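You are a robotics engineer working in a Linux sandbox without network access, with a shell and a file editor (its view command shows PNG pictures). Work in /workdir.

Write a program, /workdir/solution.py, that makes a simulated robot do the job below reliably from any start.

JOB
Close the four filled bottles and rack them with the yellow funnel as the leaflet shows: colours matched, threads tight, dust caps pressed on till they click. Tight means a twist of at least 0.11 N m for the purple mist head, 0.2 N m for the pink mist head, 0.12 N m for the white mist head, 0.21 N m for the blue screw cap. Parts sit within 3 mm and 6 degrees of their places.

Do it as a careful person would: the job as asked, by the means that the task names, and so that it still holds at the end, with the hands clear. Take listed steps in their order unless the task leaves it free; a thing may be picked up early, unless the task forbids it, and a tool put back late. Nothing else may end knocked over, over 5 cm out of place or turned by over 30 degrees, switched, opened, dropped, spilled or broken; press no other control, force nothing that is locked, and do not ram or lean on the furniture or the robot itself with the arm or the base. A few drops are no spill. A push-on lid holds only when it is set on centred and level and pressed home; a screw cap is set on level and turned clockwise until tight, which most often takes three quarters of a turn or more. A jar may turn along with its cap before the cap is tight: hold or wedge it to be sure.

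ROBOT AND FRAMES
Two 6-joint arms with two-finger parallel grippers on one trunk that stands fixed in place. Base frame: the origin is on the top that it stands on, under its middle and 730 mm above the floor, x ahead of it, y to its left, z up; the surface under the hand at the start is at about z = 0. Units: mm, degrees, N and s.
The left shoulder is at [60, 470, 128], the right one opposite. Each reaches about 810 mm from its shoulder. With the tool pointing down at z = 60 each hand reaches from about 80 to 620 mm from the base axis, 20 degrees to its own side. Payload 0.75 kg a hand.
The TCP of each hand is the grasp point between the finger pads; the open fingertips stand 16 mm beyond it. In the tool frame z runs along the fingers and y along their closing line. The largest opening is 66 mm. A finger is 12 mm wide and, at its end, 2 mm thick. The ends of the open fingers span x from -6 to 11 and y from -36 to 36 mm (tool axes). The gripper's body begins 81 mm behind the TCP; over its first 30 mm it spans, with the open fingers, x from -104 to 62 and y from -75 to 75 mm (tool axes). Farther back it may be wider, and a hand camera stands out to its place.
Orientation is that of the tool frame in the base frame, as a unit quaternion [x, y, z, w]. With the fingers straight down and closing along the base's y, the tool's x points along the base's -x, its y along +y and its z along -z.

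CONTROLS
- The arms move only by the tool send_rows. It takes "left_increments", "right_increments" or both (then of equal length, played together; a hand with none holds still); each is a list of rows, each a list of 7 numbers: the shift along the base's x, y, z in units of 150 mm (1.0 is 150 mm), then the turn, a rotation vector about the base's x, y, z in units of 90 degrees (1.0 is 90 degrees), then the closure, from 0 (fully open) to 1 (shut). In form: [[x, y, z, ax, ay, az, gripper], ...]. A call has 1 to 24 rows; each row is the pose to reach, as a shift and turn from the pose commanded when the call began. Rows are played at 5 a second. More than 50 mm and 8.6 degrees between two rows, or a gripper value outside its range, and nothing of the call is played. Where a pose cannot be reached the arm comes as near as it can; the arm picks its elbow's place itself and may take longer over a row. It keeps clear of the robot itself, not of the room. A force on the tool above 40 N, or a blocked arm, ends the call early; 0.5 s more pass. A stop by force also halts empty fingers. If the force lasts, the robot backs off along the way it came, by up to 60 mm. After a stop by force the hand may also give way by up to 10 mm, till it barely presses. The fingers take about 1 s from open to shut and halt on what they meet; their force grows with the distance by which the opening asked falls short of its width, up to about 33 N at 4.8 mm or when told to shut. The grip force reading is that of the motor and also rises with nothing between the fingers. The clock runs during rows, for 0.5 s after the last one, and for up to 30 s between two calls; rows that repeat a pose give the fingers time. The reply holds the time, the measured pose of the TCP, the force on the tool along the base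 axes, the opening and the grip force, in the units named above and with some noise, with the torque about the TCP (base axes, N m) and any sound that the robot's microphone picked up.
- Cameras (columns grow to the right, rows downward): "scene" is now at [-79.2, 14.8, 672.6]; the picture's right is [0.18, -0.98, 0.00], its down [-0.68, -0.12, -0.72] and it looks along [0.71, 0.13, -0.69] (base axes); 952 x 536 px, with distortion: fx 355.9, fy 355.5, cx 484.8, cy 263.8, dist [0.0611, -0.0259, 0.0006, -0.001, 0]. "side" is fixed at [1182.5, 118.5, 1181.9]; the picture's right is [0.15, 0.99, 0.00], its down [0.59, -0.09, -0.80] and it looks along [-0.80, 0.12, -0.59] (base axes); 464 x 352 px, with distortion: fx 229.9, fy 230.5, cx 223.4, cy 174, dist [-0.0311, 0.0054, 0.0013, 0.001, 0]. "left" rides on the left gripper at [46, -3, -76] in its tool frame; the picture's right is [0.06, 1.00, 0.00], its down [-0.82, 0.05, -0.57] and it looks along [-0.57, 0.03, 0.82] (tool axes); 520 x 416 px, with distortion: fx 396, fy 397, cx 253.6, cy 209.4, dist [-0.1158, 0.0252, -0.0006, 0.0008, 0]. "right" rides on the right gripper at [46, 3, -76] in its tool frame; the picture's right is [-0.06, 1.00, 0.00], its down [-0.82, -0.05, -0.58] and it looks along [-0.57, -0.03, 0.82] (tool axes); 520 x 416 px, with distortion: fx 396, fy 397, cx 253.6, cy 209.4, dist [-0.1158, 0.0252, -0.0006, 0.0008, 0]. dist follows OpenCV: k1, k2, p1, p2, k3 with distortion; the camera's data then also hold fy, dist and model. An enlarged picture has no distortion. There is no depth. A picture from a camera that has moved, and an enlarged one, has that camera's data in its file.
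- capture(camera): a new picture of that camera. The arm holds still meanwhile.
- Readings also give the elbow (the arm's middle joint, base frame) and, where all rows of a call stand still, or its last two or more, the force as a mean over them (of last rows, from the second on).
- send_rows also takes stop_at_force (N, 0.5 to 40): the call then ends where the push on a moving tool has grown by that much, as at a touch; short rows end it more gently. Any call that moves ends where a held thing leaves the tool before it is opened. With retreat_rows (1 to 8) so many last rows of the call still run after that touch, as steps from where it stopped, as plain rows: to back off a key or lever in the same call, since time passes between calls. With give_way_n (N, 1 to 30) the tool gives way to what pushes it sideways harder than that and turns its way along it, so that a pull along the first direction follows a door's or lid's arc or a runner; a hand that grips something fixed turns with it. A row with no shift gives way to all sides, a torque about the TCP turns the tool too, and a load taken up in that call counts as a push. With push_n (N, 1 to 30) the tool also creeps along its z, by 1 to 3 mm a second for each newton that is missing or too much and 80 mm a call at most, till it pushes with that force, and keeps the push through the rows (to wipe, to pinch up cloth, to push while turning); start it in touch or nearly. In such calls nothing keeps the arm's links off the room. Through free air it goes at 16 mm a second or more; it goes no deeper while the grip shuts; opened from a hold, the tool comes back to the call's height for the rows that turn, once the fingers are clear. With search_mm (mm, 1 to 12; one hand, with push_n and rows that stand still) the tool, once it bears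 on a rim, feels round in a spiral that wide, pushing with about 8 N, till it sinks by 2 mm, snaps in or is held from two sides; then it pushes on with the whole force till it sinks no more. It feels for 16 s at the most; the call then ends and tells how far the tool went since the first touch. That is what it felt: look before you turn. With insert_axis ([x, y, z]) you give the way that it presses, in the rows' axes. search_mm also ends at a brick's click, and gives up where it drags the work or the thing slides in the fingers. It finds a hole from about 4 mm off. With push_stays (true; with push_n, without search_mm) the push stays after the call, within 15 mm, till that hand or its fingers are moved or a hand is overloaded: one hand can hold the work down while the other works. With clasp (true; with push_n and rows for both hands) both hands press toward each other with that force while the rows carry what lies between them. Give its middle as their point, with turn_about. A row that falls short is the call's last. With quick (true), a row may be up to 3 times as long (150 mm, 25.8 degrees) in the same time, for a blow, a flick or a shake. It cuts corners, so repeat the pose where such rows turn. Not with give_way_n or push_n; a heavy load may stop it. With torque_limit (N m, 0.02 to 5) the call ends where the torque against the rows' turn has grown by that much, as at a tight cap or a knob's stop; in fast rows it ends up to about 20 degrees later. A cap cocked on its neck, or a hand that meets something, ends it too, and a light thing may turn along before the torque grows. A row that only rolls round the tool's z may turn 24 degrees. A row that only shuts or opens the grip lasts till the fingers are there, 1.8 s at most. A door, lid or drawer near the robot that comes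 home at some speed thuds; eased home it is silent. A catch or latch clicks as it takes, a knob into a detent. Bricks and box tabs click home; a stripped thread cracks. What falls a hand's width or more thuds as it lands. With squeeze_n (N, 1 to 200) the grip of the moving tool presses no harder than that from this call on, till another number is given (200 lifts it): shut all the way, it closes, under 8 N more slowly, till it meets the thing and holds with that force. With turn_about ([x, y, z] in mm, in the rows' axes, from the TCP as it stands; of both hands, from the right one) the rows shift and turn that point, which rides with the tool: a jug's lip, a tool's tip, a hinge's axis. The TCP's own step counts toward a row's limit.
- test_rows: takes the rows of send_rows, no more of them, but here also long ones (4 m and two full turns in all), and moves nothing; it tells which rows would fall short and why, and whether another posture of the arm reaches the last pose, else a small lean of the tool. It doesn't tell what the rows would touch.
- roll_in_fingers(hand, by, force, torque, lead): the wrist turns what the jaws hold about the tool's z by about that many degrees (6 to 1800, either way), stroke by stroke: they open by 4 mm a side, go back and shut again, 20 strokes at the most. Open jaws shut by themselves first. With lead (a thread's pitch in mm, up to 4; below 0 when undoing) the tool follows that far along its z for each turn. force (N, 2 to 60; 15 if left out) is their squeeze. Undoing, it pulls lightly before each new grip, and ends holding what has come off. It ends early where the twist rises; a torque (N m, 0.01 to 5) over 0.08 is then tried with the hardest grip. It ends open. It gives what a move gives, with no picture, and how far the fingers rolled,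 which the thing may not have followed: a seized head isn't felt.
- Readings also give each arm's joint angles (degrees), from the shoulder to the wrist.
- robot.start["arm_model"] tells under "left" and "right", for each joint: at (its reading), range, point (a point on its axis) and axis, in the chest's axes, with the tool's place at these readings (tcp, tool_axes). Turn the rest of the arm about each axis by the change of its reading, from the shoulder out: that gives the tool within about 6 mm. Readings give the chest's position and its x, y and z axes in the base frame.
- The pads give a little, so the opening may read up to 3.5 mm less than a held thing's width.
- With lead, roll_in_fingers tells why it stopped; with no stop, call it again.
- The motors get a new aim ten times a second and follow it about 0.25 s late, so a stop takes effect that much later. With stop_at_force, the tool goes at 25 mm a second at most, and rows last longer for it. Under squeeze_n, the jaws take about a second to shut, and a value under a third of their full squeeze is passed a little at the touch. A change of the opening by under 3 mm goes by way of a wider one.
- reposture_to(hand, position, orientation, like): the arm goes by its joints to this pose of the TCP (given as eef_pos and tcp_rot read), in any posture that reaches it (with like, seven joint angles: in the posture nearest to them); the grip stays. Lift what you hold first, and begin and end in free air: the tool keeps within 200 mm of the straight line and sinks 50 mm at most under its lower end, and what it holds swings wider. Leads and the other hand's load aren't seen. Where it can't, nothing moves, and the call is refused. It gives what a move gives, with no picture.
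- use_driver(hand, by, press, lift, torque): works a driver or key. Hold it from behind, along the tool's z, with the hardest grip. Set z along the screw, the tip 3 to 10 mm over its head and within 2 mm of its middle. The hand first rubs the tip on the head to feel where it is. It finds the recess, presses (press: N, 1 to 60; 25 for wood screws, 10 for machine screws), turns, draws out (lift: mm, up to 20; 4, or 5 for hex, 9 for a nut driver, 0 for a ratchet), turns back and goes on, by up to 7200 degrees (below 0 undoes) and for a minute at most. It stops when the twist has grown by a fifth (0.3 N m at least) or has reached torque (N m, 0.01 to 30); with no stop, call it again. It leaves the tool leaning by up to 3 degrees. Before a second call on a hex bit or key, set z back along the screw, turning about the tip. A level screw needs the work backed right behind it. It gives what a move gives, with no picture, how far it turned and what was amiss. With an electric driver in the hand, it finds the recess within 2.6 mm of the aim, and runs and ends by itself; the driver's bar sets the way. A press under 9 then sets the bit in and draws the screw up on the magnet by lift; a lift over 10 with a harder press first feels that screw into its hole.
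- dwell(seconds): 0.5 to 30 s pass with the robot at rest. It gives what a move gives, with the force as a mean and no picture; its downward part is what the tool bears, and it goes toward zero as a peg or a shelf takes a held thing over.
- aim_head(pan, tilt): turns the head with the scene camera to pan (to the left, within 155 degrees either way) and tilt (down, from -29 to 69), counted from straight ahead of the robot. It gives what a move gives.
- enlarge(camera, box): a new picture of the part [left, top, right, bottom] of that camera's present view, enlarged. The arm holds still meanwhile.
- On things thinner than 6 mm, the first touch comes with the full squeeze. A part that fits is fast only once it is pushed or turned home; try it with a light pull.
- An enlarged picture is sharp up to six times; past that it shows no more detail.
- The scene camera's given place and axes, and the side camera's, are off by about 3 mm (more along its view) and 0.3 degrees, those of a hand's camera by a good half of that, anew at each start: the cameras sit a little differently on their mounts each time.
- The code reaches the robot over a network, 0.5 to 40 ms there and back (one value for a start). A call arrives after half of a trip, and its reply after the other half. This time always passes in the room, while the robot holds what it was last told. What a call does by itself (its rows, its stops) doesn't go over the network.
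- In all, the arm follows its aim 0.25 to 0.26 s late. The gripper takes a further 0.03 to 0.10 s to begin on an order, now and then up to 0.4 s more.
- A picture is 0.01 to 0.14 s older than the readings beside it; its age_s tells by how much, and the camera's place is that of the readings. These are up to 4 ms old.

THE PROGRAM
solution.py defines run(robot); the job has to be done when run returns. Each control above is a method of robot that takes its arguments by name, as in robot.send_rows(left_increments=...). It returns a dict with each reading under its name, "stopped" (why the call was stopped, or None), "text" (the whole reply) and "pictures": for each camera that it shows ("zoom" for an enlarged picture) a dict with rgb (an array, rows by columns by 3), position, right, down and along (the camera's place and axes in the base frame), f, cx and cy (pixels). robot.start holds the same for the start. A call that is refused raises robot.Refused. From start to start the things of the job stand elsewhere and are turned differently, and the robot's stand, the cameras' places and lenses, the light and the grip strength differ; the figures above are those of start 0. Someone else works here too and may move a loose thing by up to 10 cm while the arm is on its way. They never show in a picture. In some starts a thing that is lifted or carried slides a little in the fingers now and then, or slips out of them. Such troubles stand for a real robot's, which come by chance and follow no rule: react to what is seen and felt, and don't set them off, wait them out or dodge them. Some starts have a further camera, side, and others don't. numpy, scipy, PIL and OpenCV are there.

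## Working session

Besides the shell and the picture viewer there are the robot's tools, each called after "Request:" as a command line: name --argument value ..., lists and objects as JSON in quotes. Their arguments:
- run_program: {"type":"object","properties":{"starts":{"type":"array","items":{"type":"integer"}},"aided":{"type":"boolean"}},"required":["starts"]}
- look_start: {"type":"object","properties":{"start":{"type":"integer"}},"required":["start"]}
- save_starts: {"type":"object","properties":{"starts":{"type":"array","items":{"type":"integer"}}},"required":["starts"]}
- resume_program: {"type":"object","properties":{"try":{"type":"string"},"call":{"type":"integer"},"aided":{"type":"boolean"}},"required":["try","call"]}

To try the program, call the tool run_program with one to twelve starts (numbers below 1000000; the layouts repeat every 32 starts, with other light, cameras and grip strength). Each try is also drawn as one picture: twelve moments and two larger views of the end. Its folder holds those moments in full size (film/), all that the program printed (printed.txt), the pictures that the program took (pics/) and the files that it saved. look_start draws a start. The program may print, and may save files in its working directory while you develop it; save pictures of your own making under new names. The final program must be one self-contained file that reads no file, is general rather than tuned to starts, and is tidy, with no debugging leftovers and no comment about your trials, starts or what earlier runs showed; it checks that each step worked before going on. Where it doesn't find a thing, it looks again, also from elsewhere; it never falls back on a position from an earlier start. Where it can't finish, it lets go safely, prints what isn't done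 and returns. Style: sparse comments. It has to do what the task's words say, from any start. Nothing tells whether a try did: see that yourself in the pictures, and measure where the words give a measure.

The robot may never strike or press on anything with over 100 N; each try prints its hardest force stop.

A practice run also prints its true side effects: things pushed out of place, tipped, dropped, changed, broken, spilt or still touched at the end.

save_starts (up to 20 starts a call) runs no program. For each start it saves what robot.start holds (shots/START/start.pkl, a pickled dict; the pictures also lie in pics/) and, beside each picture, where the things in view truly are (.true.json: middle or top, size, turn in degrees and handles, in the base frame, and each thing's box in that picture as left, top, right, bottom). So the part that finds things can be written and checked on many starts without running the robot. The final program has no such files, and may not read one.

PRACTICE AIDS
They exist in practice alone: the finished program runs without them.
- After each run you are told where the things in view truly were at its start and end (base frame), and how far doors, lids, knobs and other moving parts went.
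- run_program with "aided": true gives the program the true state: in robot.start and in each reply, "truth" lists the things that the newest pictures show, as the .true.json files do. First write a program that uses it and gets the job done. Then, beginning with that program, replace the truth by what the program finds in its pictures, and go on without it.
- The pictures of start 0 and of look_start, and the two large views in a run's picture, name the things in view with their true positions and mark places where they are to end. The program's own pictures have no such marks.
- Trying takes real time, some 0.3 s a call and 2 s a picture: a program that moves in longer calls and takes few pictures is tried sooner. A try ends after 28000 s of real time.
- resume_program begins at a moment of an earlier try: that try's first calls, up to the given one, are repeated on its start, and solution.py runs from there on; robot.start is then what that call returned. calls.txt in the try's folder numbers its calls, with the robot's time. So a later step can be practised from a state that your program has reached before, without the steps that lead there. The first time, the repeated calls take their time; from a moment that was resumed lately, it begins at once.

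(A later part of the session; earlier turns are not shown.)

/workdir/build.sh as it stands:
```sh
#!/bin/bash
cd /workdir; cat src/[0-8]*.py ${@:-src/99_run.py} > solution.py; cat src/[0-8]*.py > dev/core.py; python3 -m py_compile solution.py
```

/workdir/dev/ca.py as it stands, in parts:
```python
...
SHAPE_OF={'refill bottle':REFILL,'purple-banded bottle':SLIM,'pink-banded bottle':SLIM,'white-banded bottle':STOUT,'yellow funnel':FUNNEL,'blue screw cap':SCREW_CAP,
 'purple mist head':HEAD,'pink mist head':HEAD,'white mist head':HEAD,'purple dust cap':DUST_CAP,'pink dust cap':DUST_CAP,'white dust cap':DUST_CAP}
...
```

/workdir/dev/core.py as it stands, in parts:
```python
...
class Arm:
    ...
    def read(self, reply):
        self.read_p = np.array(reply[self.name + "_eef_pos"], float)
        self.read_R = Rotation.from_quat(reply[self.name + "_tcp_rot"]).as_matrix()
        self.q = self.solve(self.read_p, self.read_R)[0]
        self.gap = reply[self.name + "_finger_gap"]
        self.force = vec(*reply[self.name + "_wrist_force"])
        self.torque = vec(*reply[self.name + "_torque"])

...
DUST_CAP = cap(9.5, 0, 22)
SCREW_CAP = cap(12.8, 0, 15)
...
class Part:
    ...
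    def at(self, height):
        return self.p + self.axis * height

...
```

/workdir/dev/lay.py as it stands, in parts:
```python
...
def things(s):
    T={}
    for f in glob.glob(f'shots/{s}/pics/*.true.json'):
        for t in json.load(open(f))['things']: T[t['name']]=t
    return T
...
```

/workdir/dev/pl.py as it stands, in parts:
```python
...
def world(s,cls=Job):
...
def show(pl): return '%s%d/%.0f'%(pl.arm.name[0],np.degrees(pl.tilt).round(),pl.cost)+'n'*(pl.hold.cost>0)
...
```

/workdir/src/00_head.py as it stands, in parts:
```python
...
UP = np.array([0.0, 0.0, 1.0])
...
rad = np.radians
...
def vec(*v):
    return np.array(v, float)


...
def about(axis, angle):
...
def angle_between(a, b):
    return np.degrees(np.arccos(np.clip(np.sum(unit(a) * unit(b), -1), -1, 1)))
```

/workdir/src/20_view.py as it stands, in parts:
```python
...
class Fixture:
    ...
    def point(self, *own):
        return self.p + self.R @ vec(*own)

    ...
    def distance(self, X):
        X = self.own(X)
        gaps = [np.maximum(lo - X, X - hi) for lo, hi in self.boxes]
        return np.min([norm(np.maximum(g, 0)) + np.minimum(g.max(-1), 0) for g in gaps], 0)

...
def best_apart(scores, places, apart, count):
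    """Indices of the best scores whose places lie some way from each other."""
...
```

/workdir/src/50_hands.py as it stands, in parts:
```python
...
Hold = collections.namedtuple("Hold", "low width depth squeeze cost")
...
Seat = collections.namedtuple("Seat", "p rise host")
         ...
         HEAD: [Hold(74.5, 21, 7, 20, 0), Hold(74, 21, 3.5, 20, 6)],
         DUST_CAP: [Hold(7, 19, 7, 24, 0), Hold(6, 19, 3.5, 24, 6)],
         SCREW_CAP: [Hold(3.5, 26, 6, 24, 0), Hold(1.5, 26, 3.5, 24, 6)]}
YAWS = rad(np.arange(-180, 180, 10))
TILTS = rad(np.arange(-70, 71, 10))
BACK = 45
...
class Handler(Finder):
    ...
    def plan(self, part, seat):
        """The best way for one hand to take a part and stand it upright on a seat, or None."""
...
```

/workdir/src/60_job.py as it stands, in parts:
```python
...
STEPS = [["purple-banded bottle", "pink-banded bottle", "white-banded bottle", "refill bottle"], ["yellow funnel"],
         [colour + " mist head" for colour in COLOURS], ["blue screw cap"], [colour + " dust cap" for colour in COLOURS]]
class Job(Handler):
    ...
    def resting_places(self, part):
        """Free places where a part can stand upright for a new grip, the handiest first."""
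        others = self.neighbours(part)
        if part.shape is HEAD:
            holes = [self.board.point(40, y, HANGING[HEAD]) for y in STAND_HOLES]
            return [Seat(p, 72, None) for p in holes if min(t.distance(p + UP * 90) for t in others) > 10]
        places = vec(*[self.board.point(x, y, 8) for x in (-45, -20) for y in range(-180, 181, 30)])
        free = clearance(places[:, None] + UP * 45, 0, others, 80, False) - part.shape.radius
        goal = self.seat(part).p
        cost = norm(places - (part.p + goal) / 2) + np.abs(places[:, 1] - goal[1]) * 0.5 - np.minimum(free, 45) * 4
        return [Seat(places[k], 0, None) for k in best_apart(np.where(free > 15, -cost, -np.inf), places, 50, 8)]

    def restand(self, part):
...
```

```bash
cd /workdir && cat dev/pl.py dev/rec.py dev/ca.py dev/lay.py dev/sv.py dev/lg.py dev/d1.py; ls runs | tail -30; ls runs/021_start34 | head -30
```

```text
# plans every step of all layouts from the truth
from ca import *
from lay import things
import sys
def world(s,cls=Job):
    st=pickle.load(open(f'shots/{s}/start.pkl','rb'))
    class Fake: start=st
    B=cls(Fake()); T=things(s)
    yb=[T[n]['centre'][1]+d for n,d in(('white mist head',0),('purple mist head',55),('pink mist head',110)) if n in T][0]; yb=round((yb+90)/50)*50-90
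    B.rack.place(vec(210,yb,0)); B.board.place(vec(365,yb,0)); B.leaflet.place(vec(545,yb+30,0))
    for n,y in(('white',0),('purple',-55),('pink',-110)): B.parts[n+' mist head'].p=B.board.point(40,y,22)
    for n,(x,y) in {'green-capped supply':(444,yb-349),'purple spare sprayer':(339,yb-333),'pink spare sprayer':(282,yb-342),'white spare sprayer':(212,yb-315),'blue spare sprayer':(220,350),'green spare sprayer':(330,370)}.items(): B.parts[n].p=vec(x,y,0)
    for P in B.wanted:
        if P.shape is HEAD or P.name not in T: continue
        t=T[P.name]; c=vec(*t['centre']); ax=UP
        if t['tilt']>5 and 'bottle' in P.name: ax=about(1,rad(t['tilt'])*np.sign(210-c[0]))@UP
        elif t['tilt']>60: ax=about(2,rad(t['yaw']))@vec(1,0,0)
        elif t['tilt']>5: ax=about(1,rad(t['tilt'])*np.sign(c[0]-365))@UP
        P.p=c-ax*P.shape.height/2; P.axis=ax
    for a in B.arms: a.q=a.joints_for(B.parking(a),DOWN)[0]
    return B
def show(pl): return '%s%d/%.0f'%(pl.arm.name[0],np.degrees(pl.tilt).round(),pl.cost)+'n'*(pl.hold.cost>0)
if __name__=='__main__':
  for s in range(int(sys.argv[1]),32,2):
    B=world(s); out=[]; t0=time.time()
    for n in sum(STEPS,[]):
        P=B.parts[n]; nm=n[:3]+n.split()[-1][0].upper()
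        if P.p is None: out.append(nm+' ?'); P.p=B.seat(P).p; continue
        pl=B.plan(P,B.seat(P)) if angle_between(P.axis,UP)<50 else None
        if pl: out.append(nm+' '+show(pl))
        else:
            r='FAIL'
            for rest in B.resting_places(P):
                a=B.plan(P,rest); b=a and B.plan(P.moved(rest.p,UP),B.seat(P))
                if b: r=show(a)+'>'+show(b); break
            out.append(nm+' [t%.0f %s]'%(angle_between(P.axis,UP),r))
        P.p,P.axis=B.seat(P).p-UP*4.5*(n in TIGHT),UP
    print(s,'%.0fs'%(time.time()-t0),*out,flush=True)
import pickle, time
def strip(r): return {k:(v if k!='pictures' else {c:{a:b for a,b in p.items() if a!='rgb'} for c,p in v.items()}) for k,v in r.items()}
class Rec:
    """dev only: logs every call so that a run can be replayed offline"""
    def __init__(s,robot): s.robot=robot; s.start=robot.start; s.log=[]; s.Refused=robot.Refused; s.truth={}; s.note(robot.start)
    def fill(s):
        s.start=dict(s.start); s.start['pictures']=dict(s.start.get('pictures') or {})
        if 'left_eef_pos' not in s.start or 'left' not in s.start['pictures']: s.start={**s.start,**s.dwell(seconds=0.5),'pictures':s.start['pictures']}
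        for c in 'left','right':
            if c not in s.start['pictures']: s.start['pictures'][c]=s.capture(camera=c)['pictures'][c]
        return s
    def note(s,r):
        for t in r.get('truth',[]): s.truth[t['name']]=t
    def __getattr__(s,name):
        def f(**kw):
            r=getattr(s.robot,name)(**kw); s.log.append((name,kw,strip(r))); s.note(r); return r
        return f
    def save(s,extra=None): pickle.dump((strip(s.start),s.log,extra),open('log.pkl','wb'))
np.set_printoptions(suppress=True,linewidth=200,precision=2)
from sv import *
import core,time
SHAPE_OF={'refill bottle':REFILL,'purple-banded bottle':SLIM,'pink-banded bottle':SLIM,'white-banded bottle':STOUT,'yellow funnel':FUNNEL,'blue screw cap':SCREW_CAP,
 'purple mist head':HEAD,'pink mist head':HEAD,'white mist head':HEAD,'purple dust cap':DUST_CAP,'pink dust cap':DUST_CAP,'white dust cap':DUST_CAP}
def cached(run,cls=None):
    S=pickle.load(open(run+'/cache.pkl','rb'))
    class Fake: start=S['start']
    B=(cls or Handler)(Fake())
    for f,p in zip((B.rack,B.board,B.leaflet),S['poses']): f.place(p)
    V=[]
    for d in S['views']:
        v=ldv(d); v.blocked=d['blocked'].astype('f4'); v.tag=d['tag']; v.camera=d['camera']
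        if v.tag!='scene': B.balance(v,d['camera']); V.append(v)
    return B,V,S
def true_part(S,n):
    t=S['truth'][n]; sh=SHAPE_OF[n]; c=vec(*t['centre'])+S['off']
    return Part(n,sh,c-UP*sh.height/2 if t['tilt']>5 else vec(c[0],c[1],t['foot_top_z'][0]),UP),t['tilt']
def crop(v,part,w=240,draw=True,half=None):
    c=part.at(part.shape.height/2 if part.shape is not HEAD else 88); u=v.pixel(c); h=(half or max(part.shape.radius*1.7,part.shape.height*.6*(part.shape is not HEAD),24))*v.scale(c); s=w/2/h
    im=cv2.warpAffine(bgr(v),np.array([[s,0,w/2-u[0]*s],[0,s,w/2-u[1]*s]]),(w,w),flags=cv2.INTER_CUBIC)
    if draw:
        X,m,wt,pa=part.shape.contour(part.p,part.axis,v.p)
        for x,k,q in zip((v.pixel(X)-u)*s+w/2,wt,pa):
            if k>.1: cv2.circle(im,(int(x[0]*16),int(x[1]*16)),14,[(255,255,0),(0,0,255),(0,255,0)][q],-1,16,4)
    return im
import json,glob,cv2,numpy as np,pickle
def things(s):
    T={}
    for f in glob.glob(f'shots/{s}/pics/*.true.json'):
        for t in json.load(open(f))['things']: T[t['name']]=t
    return T
COL={'yellow funnel':(0,200,255),'purple':(200,50,160),'pink':(170,170,255),'white':(255,255,255),'refill':(60,160,0),'blue':(255,80,0)}
JOB=['yellow funnel','refill bottle','purple-banded bottle','pink-banded bottle','white-banded bottle','blue screw cap','purple dust cap','pink dust cap','white dust cap']
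if __name__=='__main__':
  ims=[]
  for s in range(32):
    T=things(s); im=np.full((235,400,3),50,'u1'); k=.46
    P=lambda x,y:(int((290-y)*k),int((620-x)*k))
    yb=T['white mist head']['centre'][1] if 'white mist head' in T else T['purple mist head']['centre'][1]+55 if 'purple mist head' in T else T['pink mist head']['centre'][1]+110
    cv2.rectangle(im,P(440,yb+220),P(290,yb-220),(90,90,90),-1); cv2.rectangle(im,P(423,yb+30),P(387,yb-210),(170,170,170),1); cv2.rectangle(im,P(250,yb+165),P(170,yb-165),(170,170,170),1)
    for sy in (470,-470): cv2.circle(im,P(60,sy),int(590*k),(0,110,110),1)
    miss=[]
    for n in JOB:
        if n not in T: miss.append(n[:3]+n.split()[-1][0]); continue
        t=T[n]; c=[v for kx,v in COL.items() if n.startswith(kx)][0]
        r=min(t['size'][:2])/2
        cv2.circle(im,P(*t['centre'][:2]),int(r*k),c,-1 if 'cap' in n else 2,16)
        if t['tilt']>5: cv2.putText(im,str(int(t['tilt'])),P(t['centre'][0],t['centre'][1]-15),0,.4,(0,0,255),1)
    for n,t in T.items():
        if n not in JOB and 'size' in t and 'mist' not in n and t['size'][0]<100: cv2.circle(im,P(*t['centre'][:2]),int(t['size'][0]/2*k),(120,120,120),1)
    cv2.putText(im,f'{s} '+' '.join(miss),(2,12),0,.42,(0,255,255),1); im[-1]=0; im[:,-1]=0; ims.append(im)
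  for g in range(2): cv2.imwrite(f'/tmp/lay{g}.png',np.vstack([np.hstack(ims[g*16+i:g*16+i+4]) for i in range(0,16,4)]))
from ld import *
import glob
def survey(d):
    S=pickle.load(open(d+'/survey.pkl','rb')); S['views']=[(v['tag'],ldv(v),v) for v in S['views']]; return S
RUNS=sorted(glob.glob('runs/021_*'))
def bgr(v): return np.ascontiguousarray(v.rgb[...,::-1])
def tile(ims,cols,w,out='/tmp/a.jpg'):
    ims=[cv2.resize(i,(w,int(i.shape[0]*w/i.shape[1])),interpolation=cv2.INTER_AREA if w<i.shape[1] else cv2.INTER_CUBIC) for i in ims]
    while len(ims)%cols: ims.append(ims[-1]*0)
    rows=[]
    for k in range(0,len(ims),cols):
        H=max(i.shape[0] for i in ims[k:k+cols]); rows.append(np.hstack([cv2.copyMakeBorder(i,0,H-i.shape[0],0,0,0) for i in ims[k:k+cols]]))
    cv2.imwrite(out,np.vstack(rows))
import sys,pickle,numpy as np
np.set_printoptions(suppress=True,linewidth=220,precision=1)
st,log,ex=pickle.load(open(sys.argv[1]+'/log.pkl','rb')); a,b=int(sys.argv[2]),int(sys.argv[3]); h=sys.argv[4] if len(sys.argv)>4 else 'right'
for i in range(a,b+1):
    n,kw,r=log[i-1]
    if n in('capture','enlarge'): print(i,n); continue
    rows=np.array(kw.get(h+'_increments',[[0]*7]))
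    known=('t:','left','right','chest','head pan')
    print(i,'%.1f'%r['t'],len(rows),(rows[-1]*([150]*3+[90]*3+[1])).round(1).tolist(),{k:v for k,v in kw.items() if 'incr' not in k} or '','p',r[h+'_eef_pos'],'q',np.delete(r[h+'_joint angles'],2)[3:],'F',r[h+'_wrist_force'],'Tz',r[h+'_torque'][2],'gap',r[h+'_finger_gap'],' / '.join(l for l in r['text'].split('\n') if not l.startswith(known))[:100])
from ca import *
import sys
for run in [RUNS[int(a)] for a in sys.argv[1:]]:
    B,V,S=cached(run); V=[v for v in V if v.tag in('over','hand')]; t0=time.time(); out=[]
    for n,sh in SHAPE_OF.items(): B.parts[n]=Part(n,sh)
    for c in 'purple pink white green blue'.split(): B.parts[c+' spray head']=Part(c+' spray head',SPARE_SPRAYER)
    B.parts['teal cap']=Part('green cap',SUPPLY_BOTTLE)
    B.search(list(B.parts.values()),V)
    for n,P in B.parts.items():
        T=S['truth'].get(n) or S['truth'].get(n.replace('head','button')); nm=n[:3]+n.split()[-1][:1].upper()+'*'*('spray' in n)
        if P.p is None: out.append('%s MISSING(%s)'%(nm,['%.2f'%m for m,p,f in B.dbg if p is P])); continue
        e=-1 if T is None else norm((P.at(P.shape.height/2)-vec(*T['centre'])-S['off'])[:2 if 'spray' in n or 'teal' in n else 3]); t=angle_between(P.axis,UP); tt=T.get('tilt',0) if T else -1
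        out.append('%s %s%.0f*%.0f'%(nm,('E%.0f '%e if e>3.5 or e<0 else '')+('t%.0f/%d '%(t,tt) if t>3 or tt>3 else ''),P.fit.paint*100,P.fit.edges*100))
    print(run[-2:],'%.0fs'%(time.time()-t0),'|'.join(out),flush=True)
007_start10
007_start16
007_start21
007_start30
007_start5
007_start6
008_start5
009_start29
010_start29
011_start29
012_start29
013_start29
014_start29
015_start29
016_start20
016_start29
017_start20
018_start20
019_start20
020_start20
021_start34
021_start36
021_start37
021_start43
021_start44
021_start46
021_start50
021_start56
021_start59
021_start63
cache.pkl
calls.txt
film
film.png
log.pkl
out.txt
pics
printed.txt
solution.py
survey.pkl
```

View /workdir/start0/pics/000_scene.png

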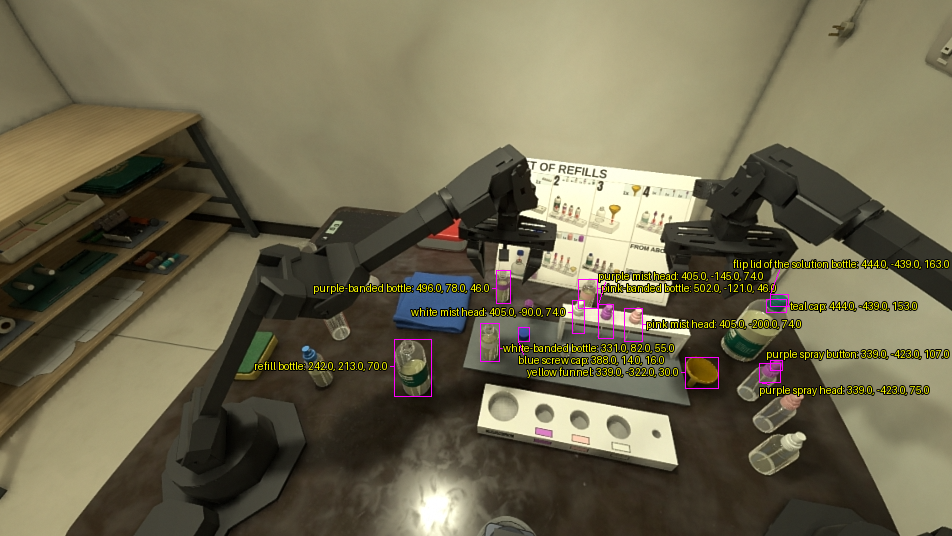

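```bash
cd /workdir && cat > /tmp/t.py <<'E'
from pl import *
for s in range(32):
    T=things(s)
    for n,t in T.items():
        if 'cap' in n and t.get('tilt',0)>5 and n in SHAPE_OF: print(s,n,{k:v for k,v in t.items() if k not in('name','box')})
E
./py /tmp/t.py | cut -c1-200
```

```text
1 purple dust cap {'centre': [274.0, -108.0, 10.0], 'size': [19.0, 19.0, 22.0], 'yaw': -42.0, 'tilt': 90, 'foot_top_z': [-3.0, 23.0]}
5 blue screw cap {'centre': [436.0, -359.0, 13.0], 'size': [26.0, 26.0, 15.0], 'yaw': -175.0, 'tilt': 30, 'foot_top_z': [-3.0, 28.0]}
6 pink dust cap {'centre': [270.0, -405.0, 10.0], 'size': [19.0, 19.0, 22.0], 'yaw': 90.0, 'tilt': 90, 'foot_top_z': [-3.0, 23.0]}
8 pink dust cap {'centre': [273.0, -254.0, 10.0], 'size': [19.0, 19.0, 22.0], 'yaw': -61.0, 'tilt': 89, 'foot_top_z': [-4.0, 23.0]}
10 white dust cap {'centre': [267.0, -151.0, 10.0], 'size': [19.0, 19.0, 22.0], 'yaw': -88.0, 'tilt': 89, 'foot_top_z': [0.0, 19.0]}
12 purple dust cap {'centre': [333.0, -337.0, 10.0], 'size': [19.0, 19.0, 22.0], 'yaw': 180.0, 'tilt': 89, 'foot_top_z': [-4.0, 23.0]}
14 white dust cap {'centre': [280.0, 150.0, 10.0], 'size': [19.0, 19.0, 22.0], 'yaw': 38.0, 'tilt': 90, 'foot_top_z': [-1.0, 21.0]}
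14 blue screw cap {'centre': [271.0, -27.0, 13.0], 'size': [26.0, 26.0, 15.0], 'yaw': -97.0, 'tilt': 90, 'foot_top_z': [-6.0, 31.0]}
18 blue screw cap {'centre': [281.0, -70.0, 12.0], 'size': [26.0, 26.0, 15.0], 'yaw': -131.0, 'tilt': 25, 'foot_top_z': [-2.0, 27.0]}
19 white dust cap {'centre': [409.0, -384.0, 10.0], 'size': [19.0, 19.0, 22.0], 'yaw': 3.0, 'tilt': 90, 'foot_top_z': [-4.0, 23.0]}
22 blue screw cap {'centre': [317.0, -372.0, 12.0], 'size': [26.0, 26.0, 15.0], 'yaw': -134.0, 'tilt': 21, 'foot_top_z': [-2.0, 25.0]}
23 blue screw cap {'centre': [448.0, -153.0, 13.0], 'size': [26.0, 26.0, 15.0], 'yaw': -80.0, 'tilt': 27, 'foot_top_z': [-1.0, 26.0]}
26 blue screw cap {'centre': [280.0, -359.0, 12.0], 'size': [26.0, 26.0, 15.0], 'yaw': 149.0, 'tilt': 23, 'foot_top_z': [-2.0, 26.0]}
31 white dust cap {'centre': [388.0, -373.0, 10.0], 'size': [19.0, 19.0, 22.0], 'yaw': 179.0, 'tilt': 89, 'foot_top_z': [-4.0, 23.0]}
```

```bash
cd /workdir && python3 - <<'E'
import re
p='src/50_hands.py'; s=open(p).read()
s=s.replace('''DUST_CAP: [Hold(7, 19, 7, 24, 0), Hold(6, 19, 3.5, 24, 6)],
         SCREW_CAP: [Hold(3.5, 26, 6, 24, 0), Hold(1.5, 26, 3.5, 24, 6)]}''','''DUST_CAP: [Hold(7, 19, 7, 24, 0), Hold(6, 19, 3.5, 24, 6), Hold(9.5, 19, 5, 24, 7)],
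         SCREW_CAP: [Hold(3.5, 26, 6, 24, 0), Hold(1.5, 26, 3.5, 24, 6), Hold(7, 26, 7, 24, 20)]}''')
s=s.replace("TILTS = rad(np.arange(-70, 71, 10))","TILTS = rad(np.arange(-90, 91, 10))")
open(p,'w').write(s)
p='src/60_job.py'; s=open(p).read()
s=s.replace('''        return [Seat(places[k], 0, None) for k in best_apart(np.where(free > 15, -cost, -np.inf), places, 50, 8)]
''','''        places = list(places[best_apart(np.where(free > 15, -cost, -np.inf), places, 50, 8)])
        if part.shape in (DUST_CAP, SCREW_CAP):
            on_bar = [self.board.point(40, y, 94) for y in (-145, -197, 17, -82, -27)]
            places += [p for p in on_bar if min(t.distance(p + UP * 25) for t in others) > 20]
        return [Seat(p, 0, None) for p in places]
''')
open(p,'w').write(s)
E
./build.sh; cat > dev/pl2.py <<'E'
from pl import *
for s in [int(a) for a in sys.argv[1:]]:
  B=world(s)
  for P in B.wanted:
    if P.p is not None and angle_between(P.axis,UP)>60:
      c=P.at(P.shape.height/2); out=[]; t0=time.time()
      for h in range(0,360,45):
        P.axis=about(2,rad(h))@vec(1,0,0); P.p=c-P.axis*P.shape.height/2
        for n in STEPS[0]+STEPS[2]: pass
        B.seat=lambda part:Seat(vec(214,-140,100),0,None)
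        r='FAIL'
        for rest in B.resting_places(P):
            a=B.plan(P,rest)
            if a: r=show(a)+'@z%.0f'%rest.p[2]; break
        out.append('%d:%s'%(h,r))
      print(s,P.name,c[:2].round(),'yb',B.rack.p[1],'%.0fs'%(time.time()-t0),*out,flush=True)
E
(T=570 ./py dev/pl2.py 1 6 8 10 > /tmp/o1 2>&1 &  T=570 ./py dev/pl2.py 12 14 19 31 > /tmp/o2 2>&1; wait); cat /tmp/o1 /tmp/o2
```

```text
1 purple dust cap [ 274. -108.] yb -140.0 42s 0:r70/60@z94 45:FAIL 90:FAIL 135:FAIL 180:r-80/79n@z94 225:FAIL 270:FAIL 315:FAIL
6 pink dust cap [ 270. -405.] yb -190.0 41s 0:FAIL 45:FAIL 90:FAIL 135:r-60/78n@z8 180:r-70/51n@z94 225:FAIL 270:FAIL 315:FAIL
8 pink dust cap [ 273. -254.] yb -140.0 50s 0:r70/59@z94 45:FAIL 90:FAIL 135:FAIL 180:r-90/85n@z94 225:FAIL 270:FAIL 315:FAIL
10 white dust cap [ 267. -151.] yb -140.0 56s 0:r70/60n@z94 45:FAIL 90:FAIL 135:FAIL 180:FAIL 225:FAIL 270:FAIL 315:FAIL
12 purple dust cap [ 333. -337.] yb -90.0 32s 0:r-90/73n@z94 45:r-90/72n@z94 90:r-80/59n@z94 135:r-60/75n@z8 180:r-60/72n@z8 225:r-90/76n@z94 270:FAIL 315:r80/74n@z94
14 blue screw cap [271. -27.] yb -90.0 43s 0:r80/67@z94 45:FAIL 90:FAIL 135:FAIL 180:FAIL 225:FAIL 270:FAIL 315:FAIL
14 white dust cap [280. 150.] yb -90.0 9s 0:l-60/90n@z8 45:l40/67n@z8 90:l40/59n@z8 135:l40/66n@z8 180:l40/60n@z8 225:l50/74n@z8 270:l-60/66n@z8 315:r40/86n@z8
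19 white dust cap [ 409. -384.] yb -140.0 34s 0:FAIL 45:FAIL 90:FAIL 135:FAIL 180:FAIL 225:FAIL 270:r80/64n@z94 315:r80/68n@z94
31 white dust cap [ 388. -373.] yb -140.0 48s 0:FAIL 45:FAIL 90:FAIL 135:FAIL 180:FAIL 225:FAIL 270:r70/60@z94 315:FAIL
```

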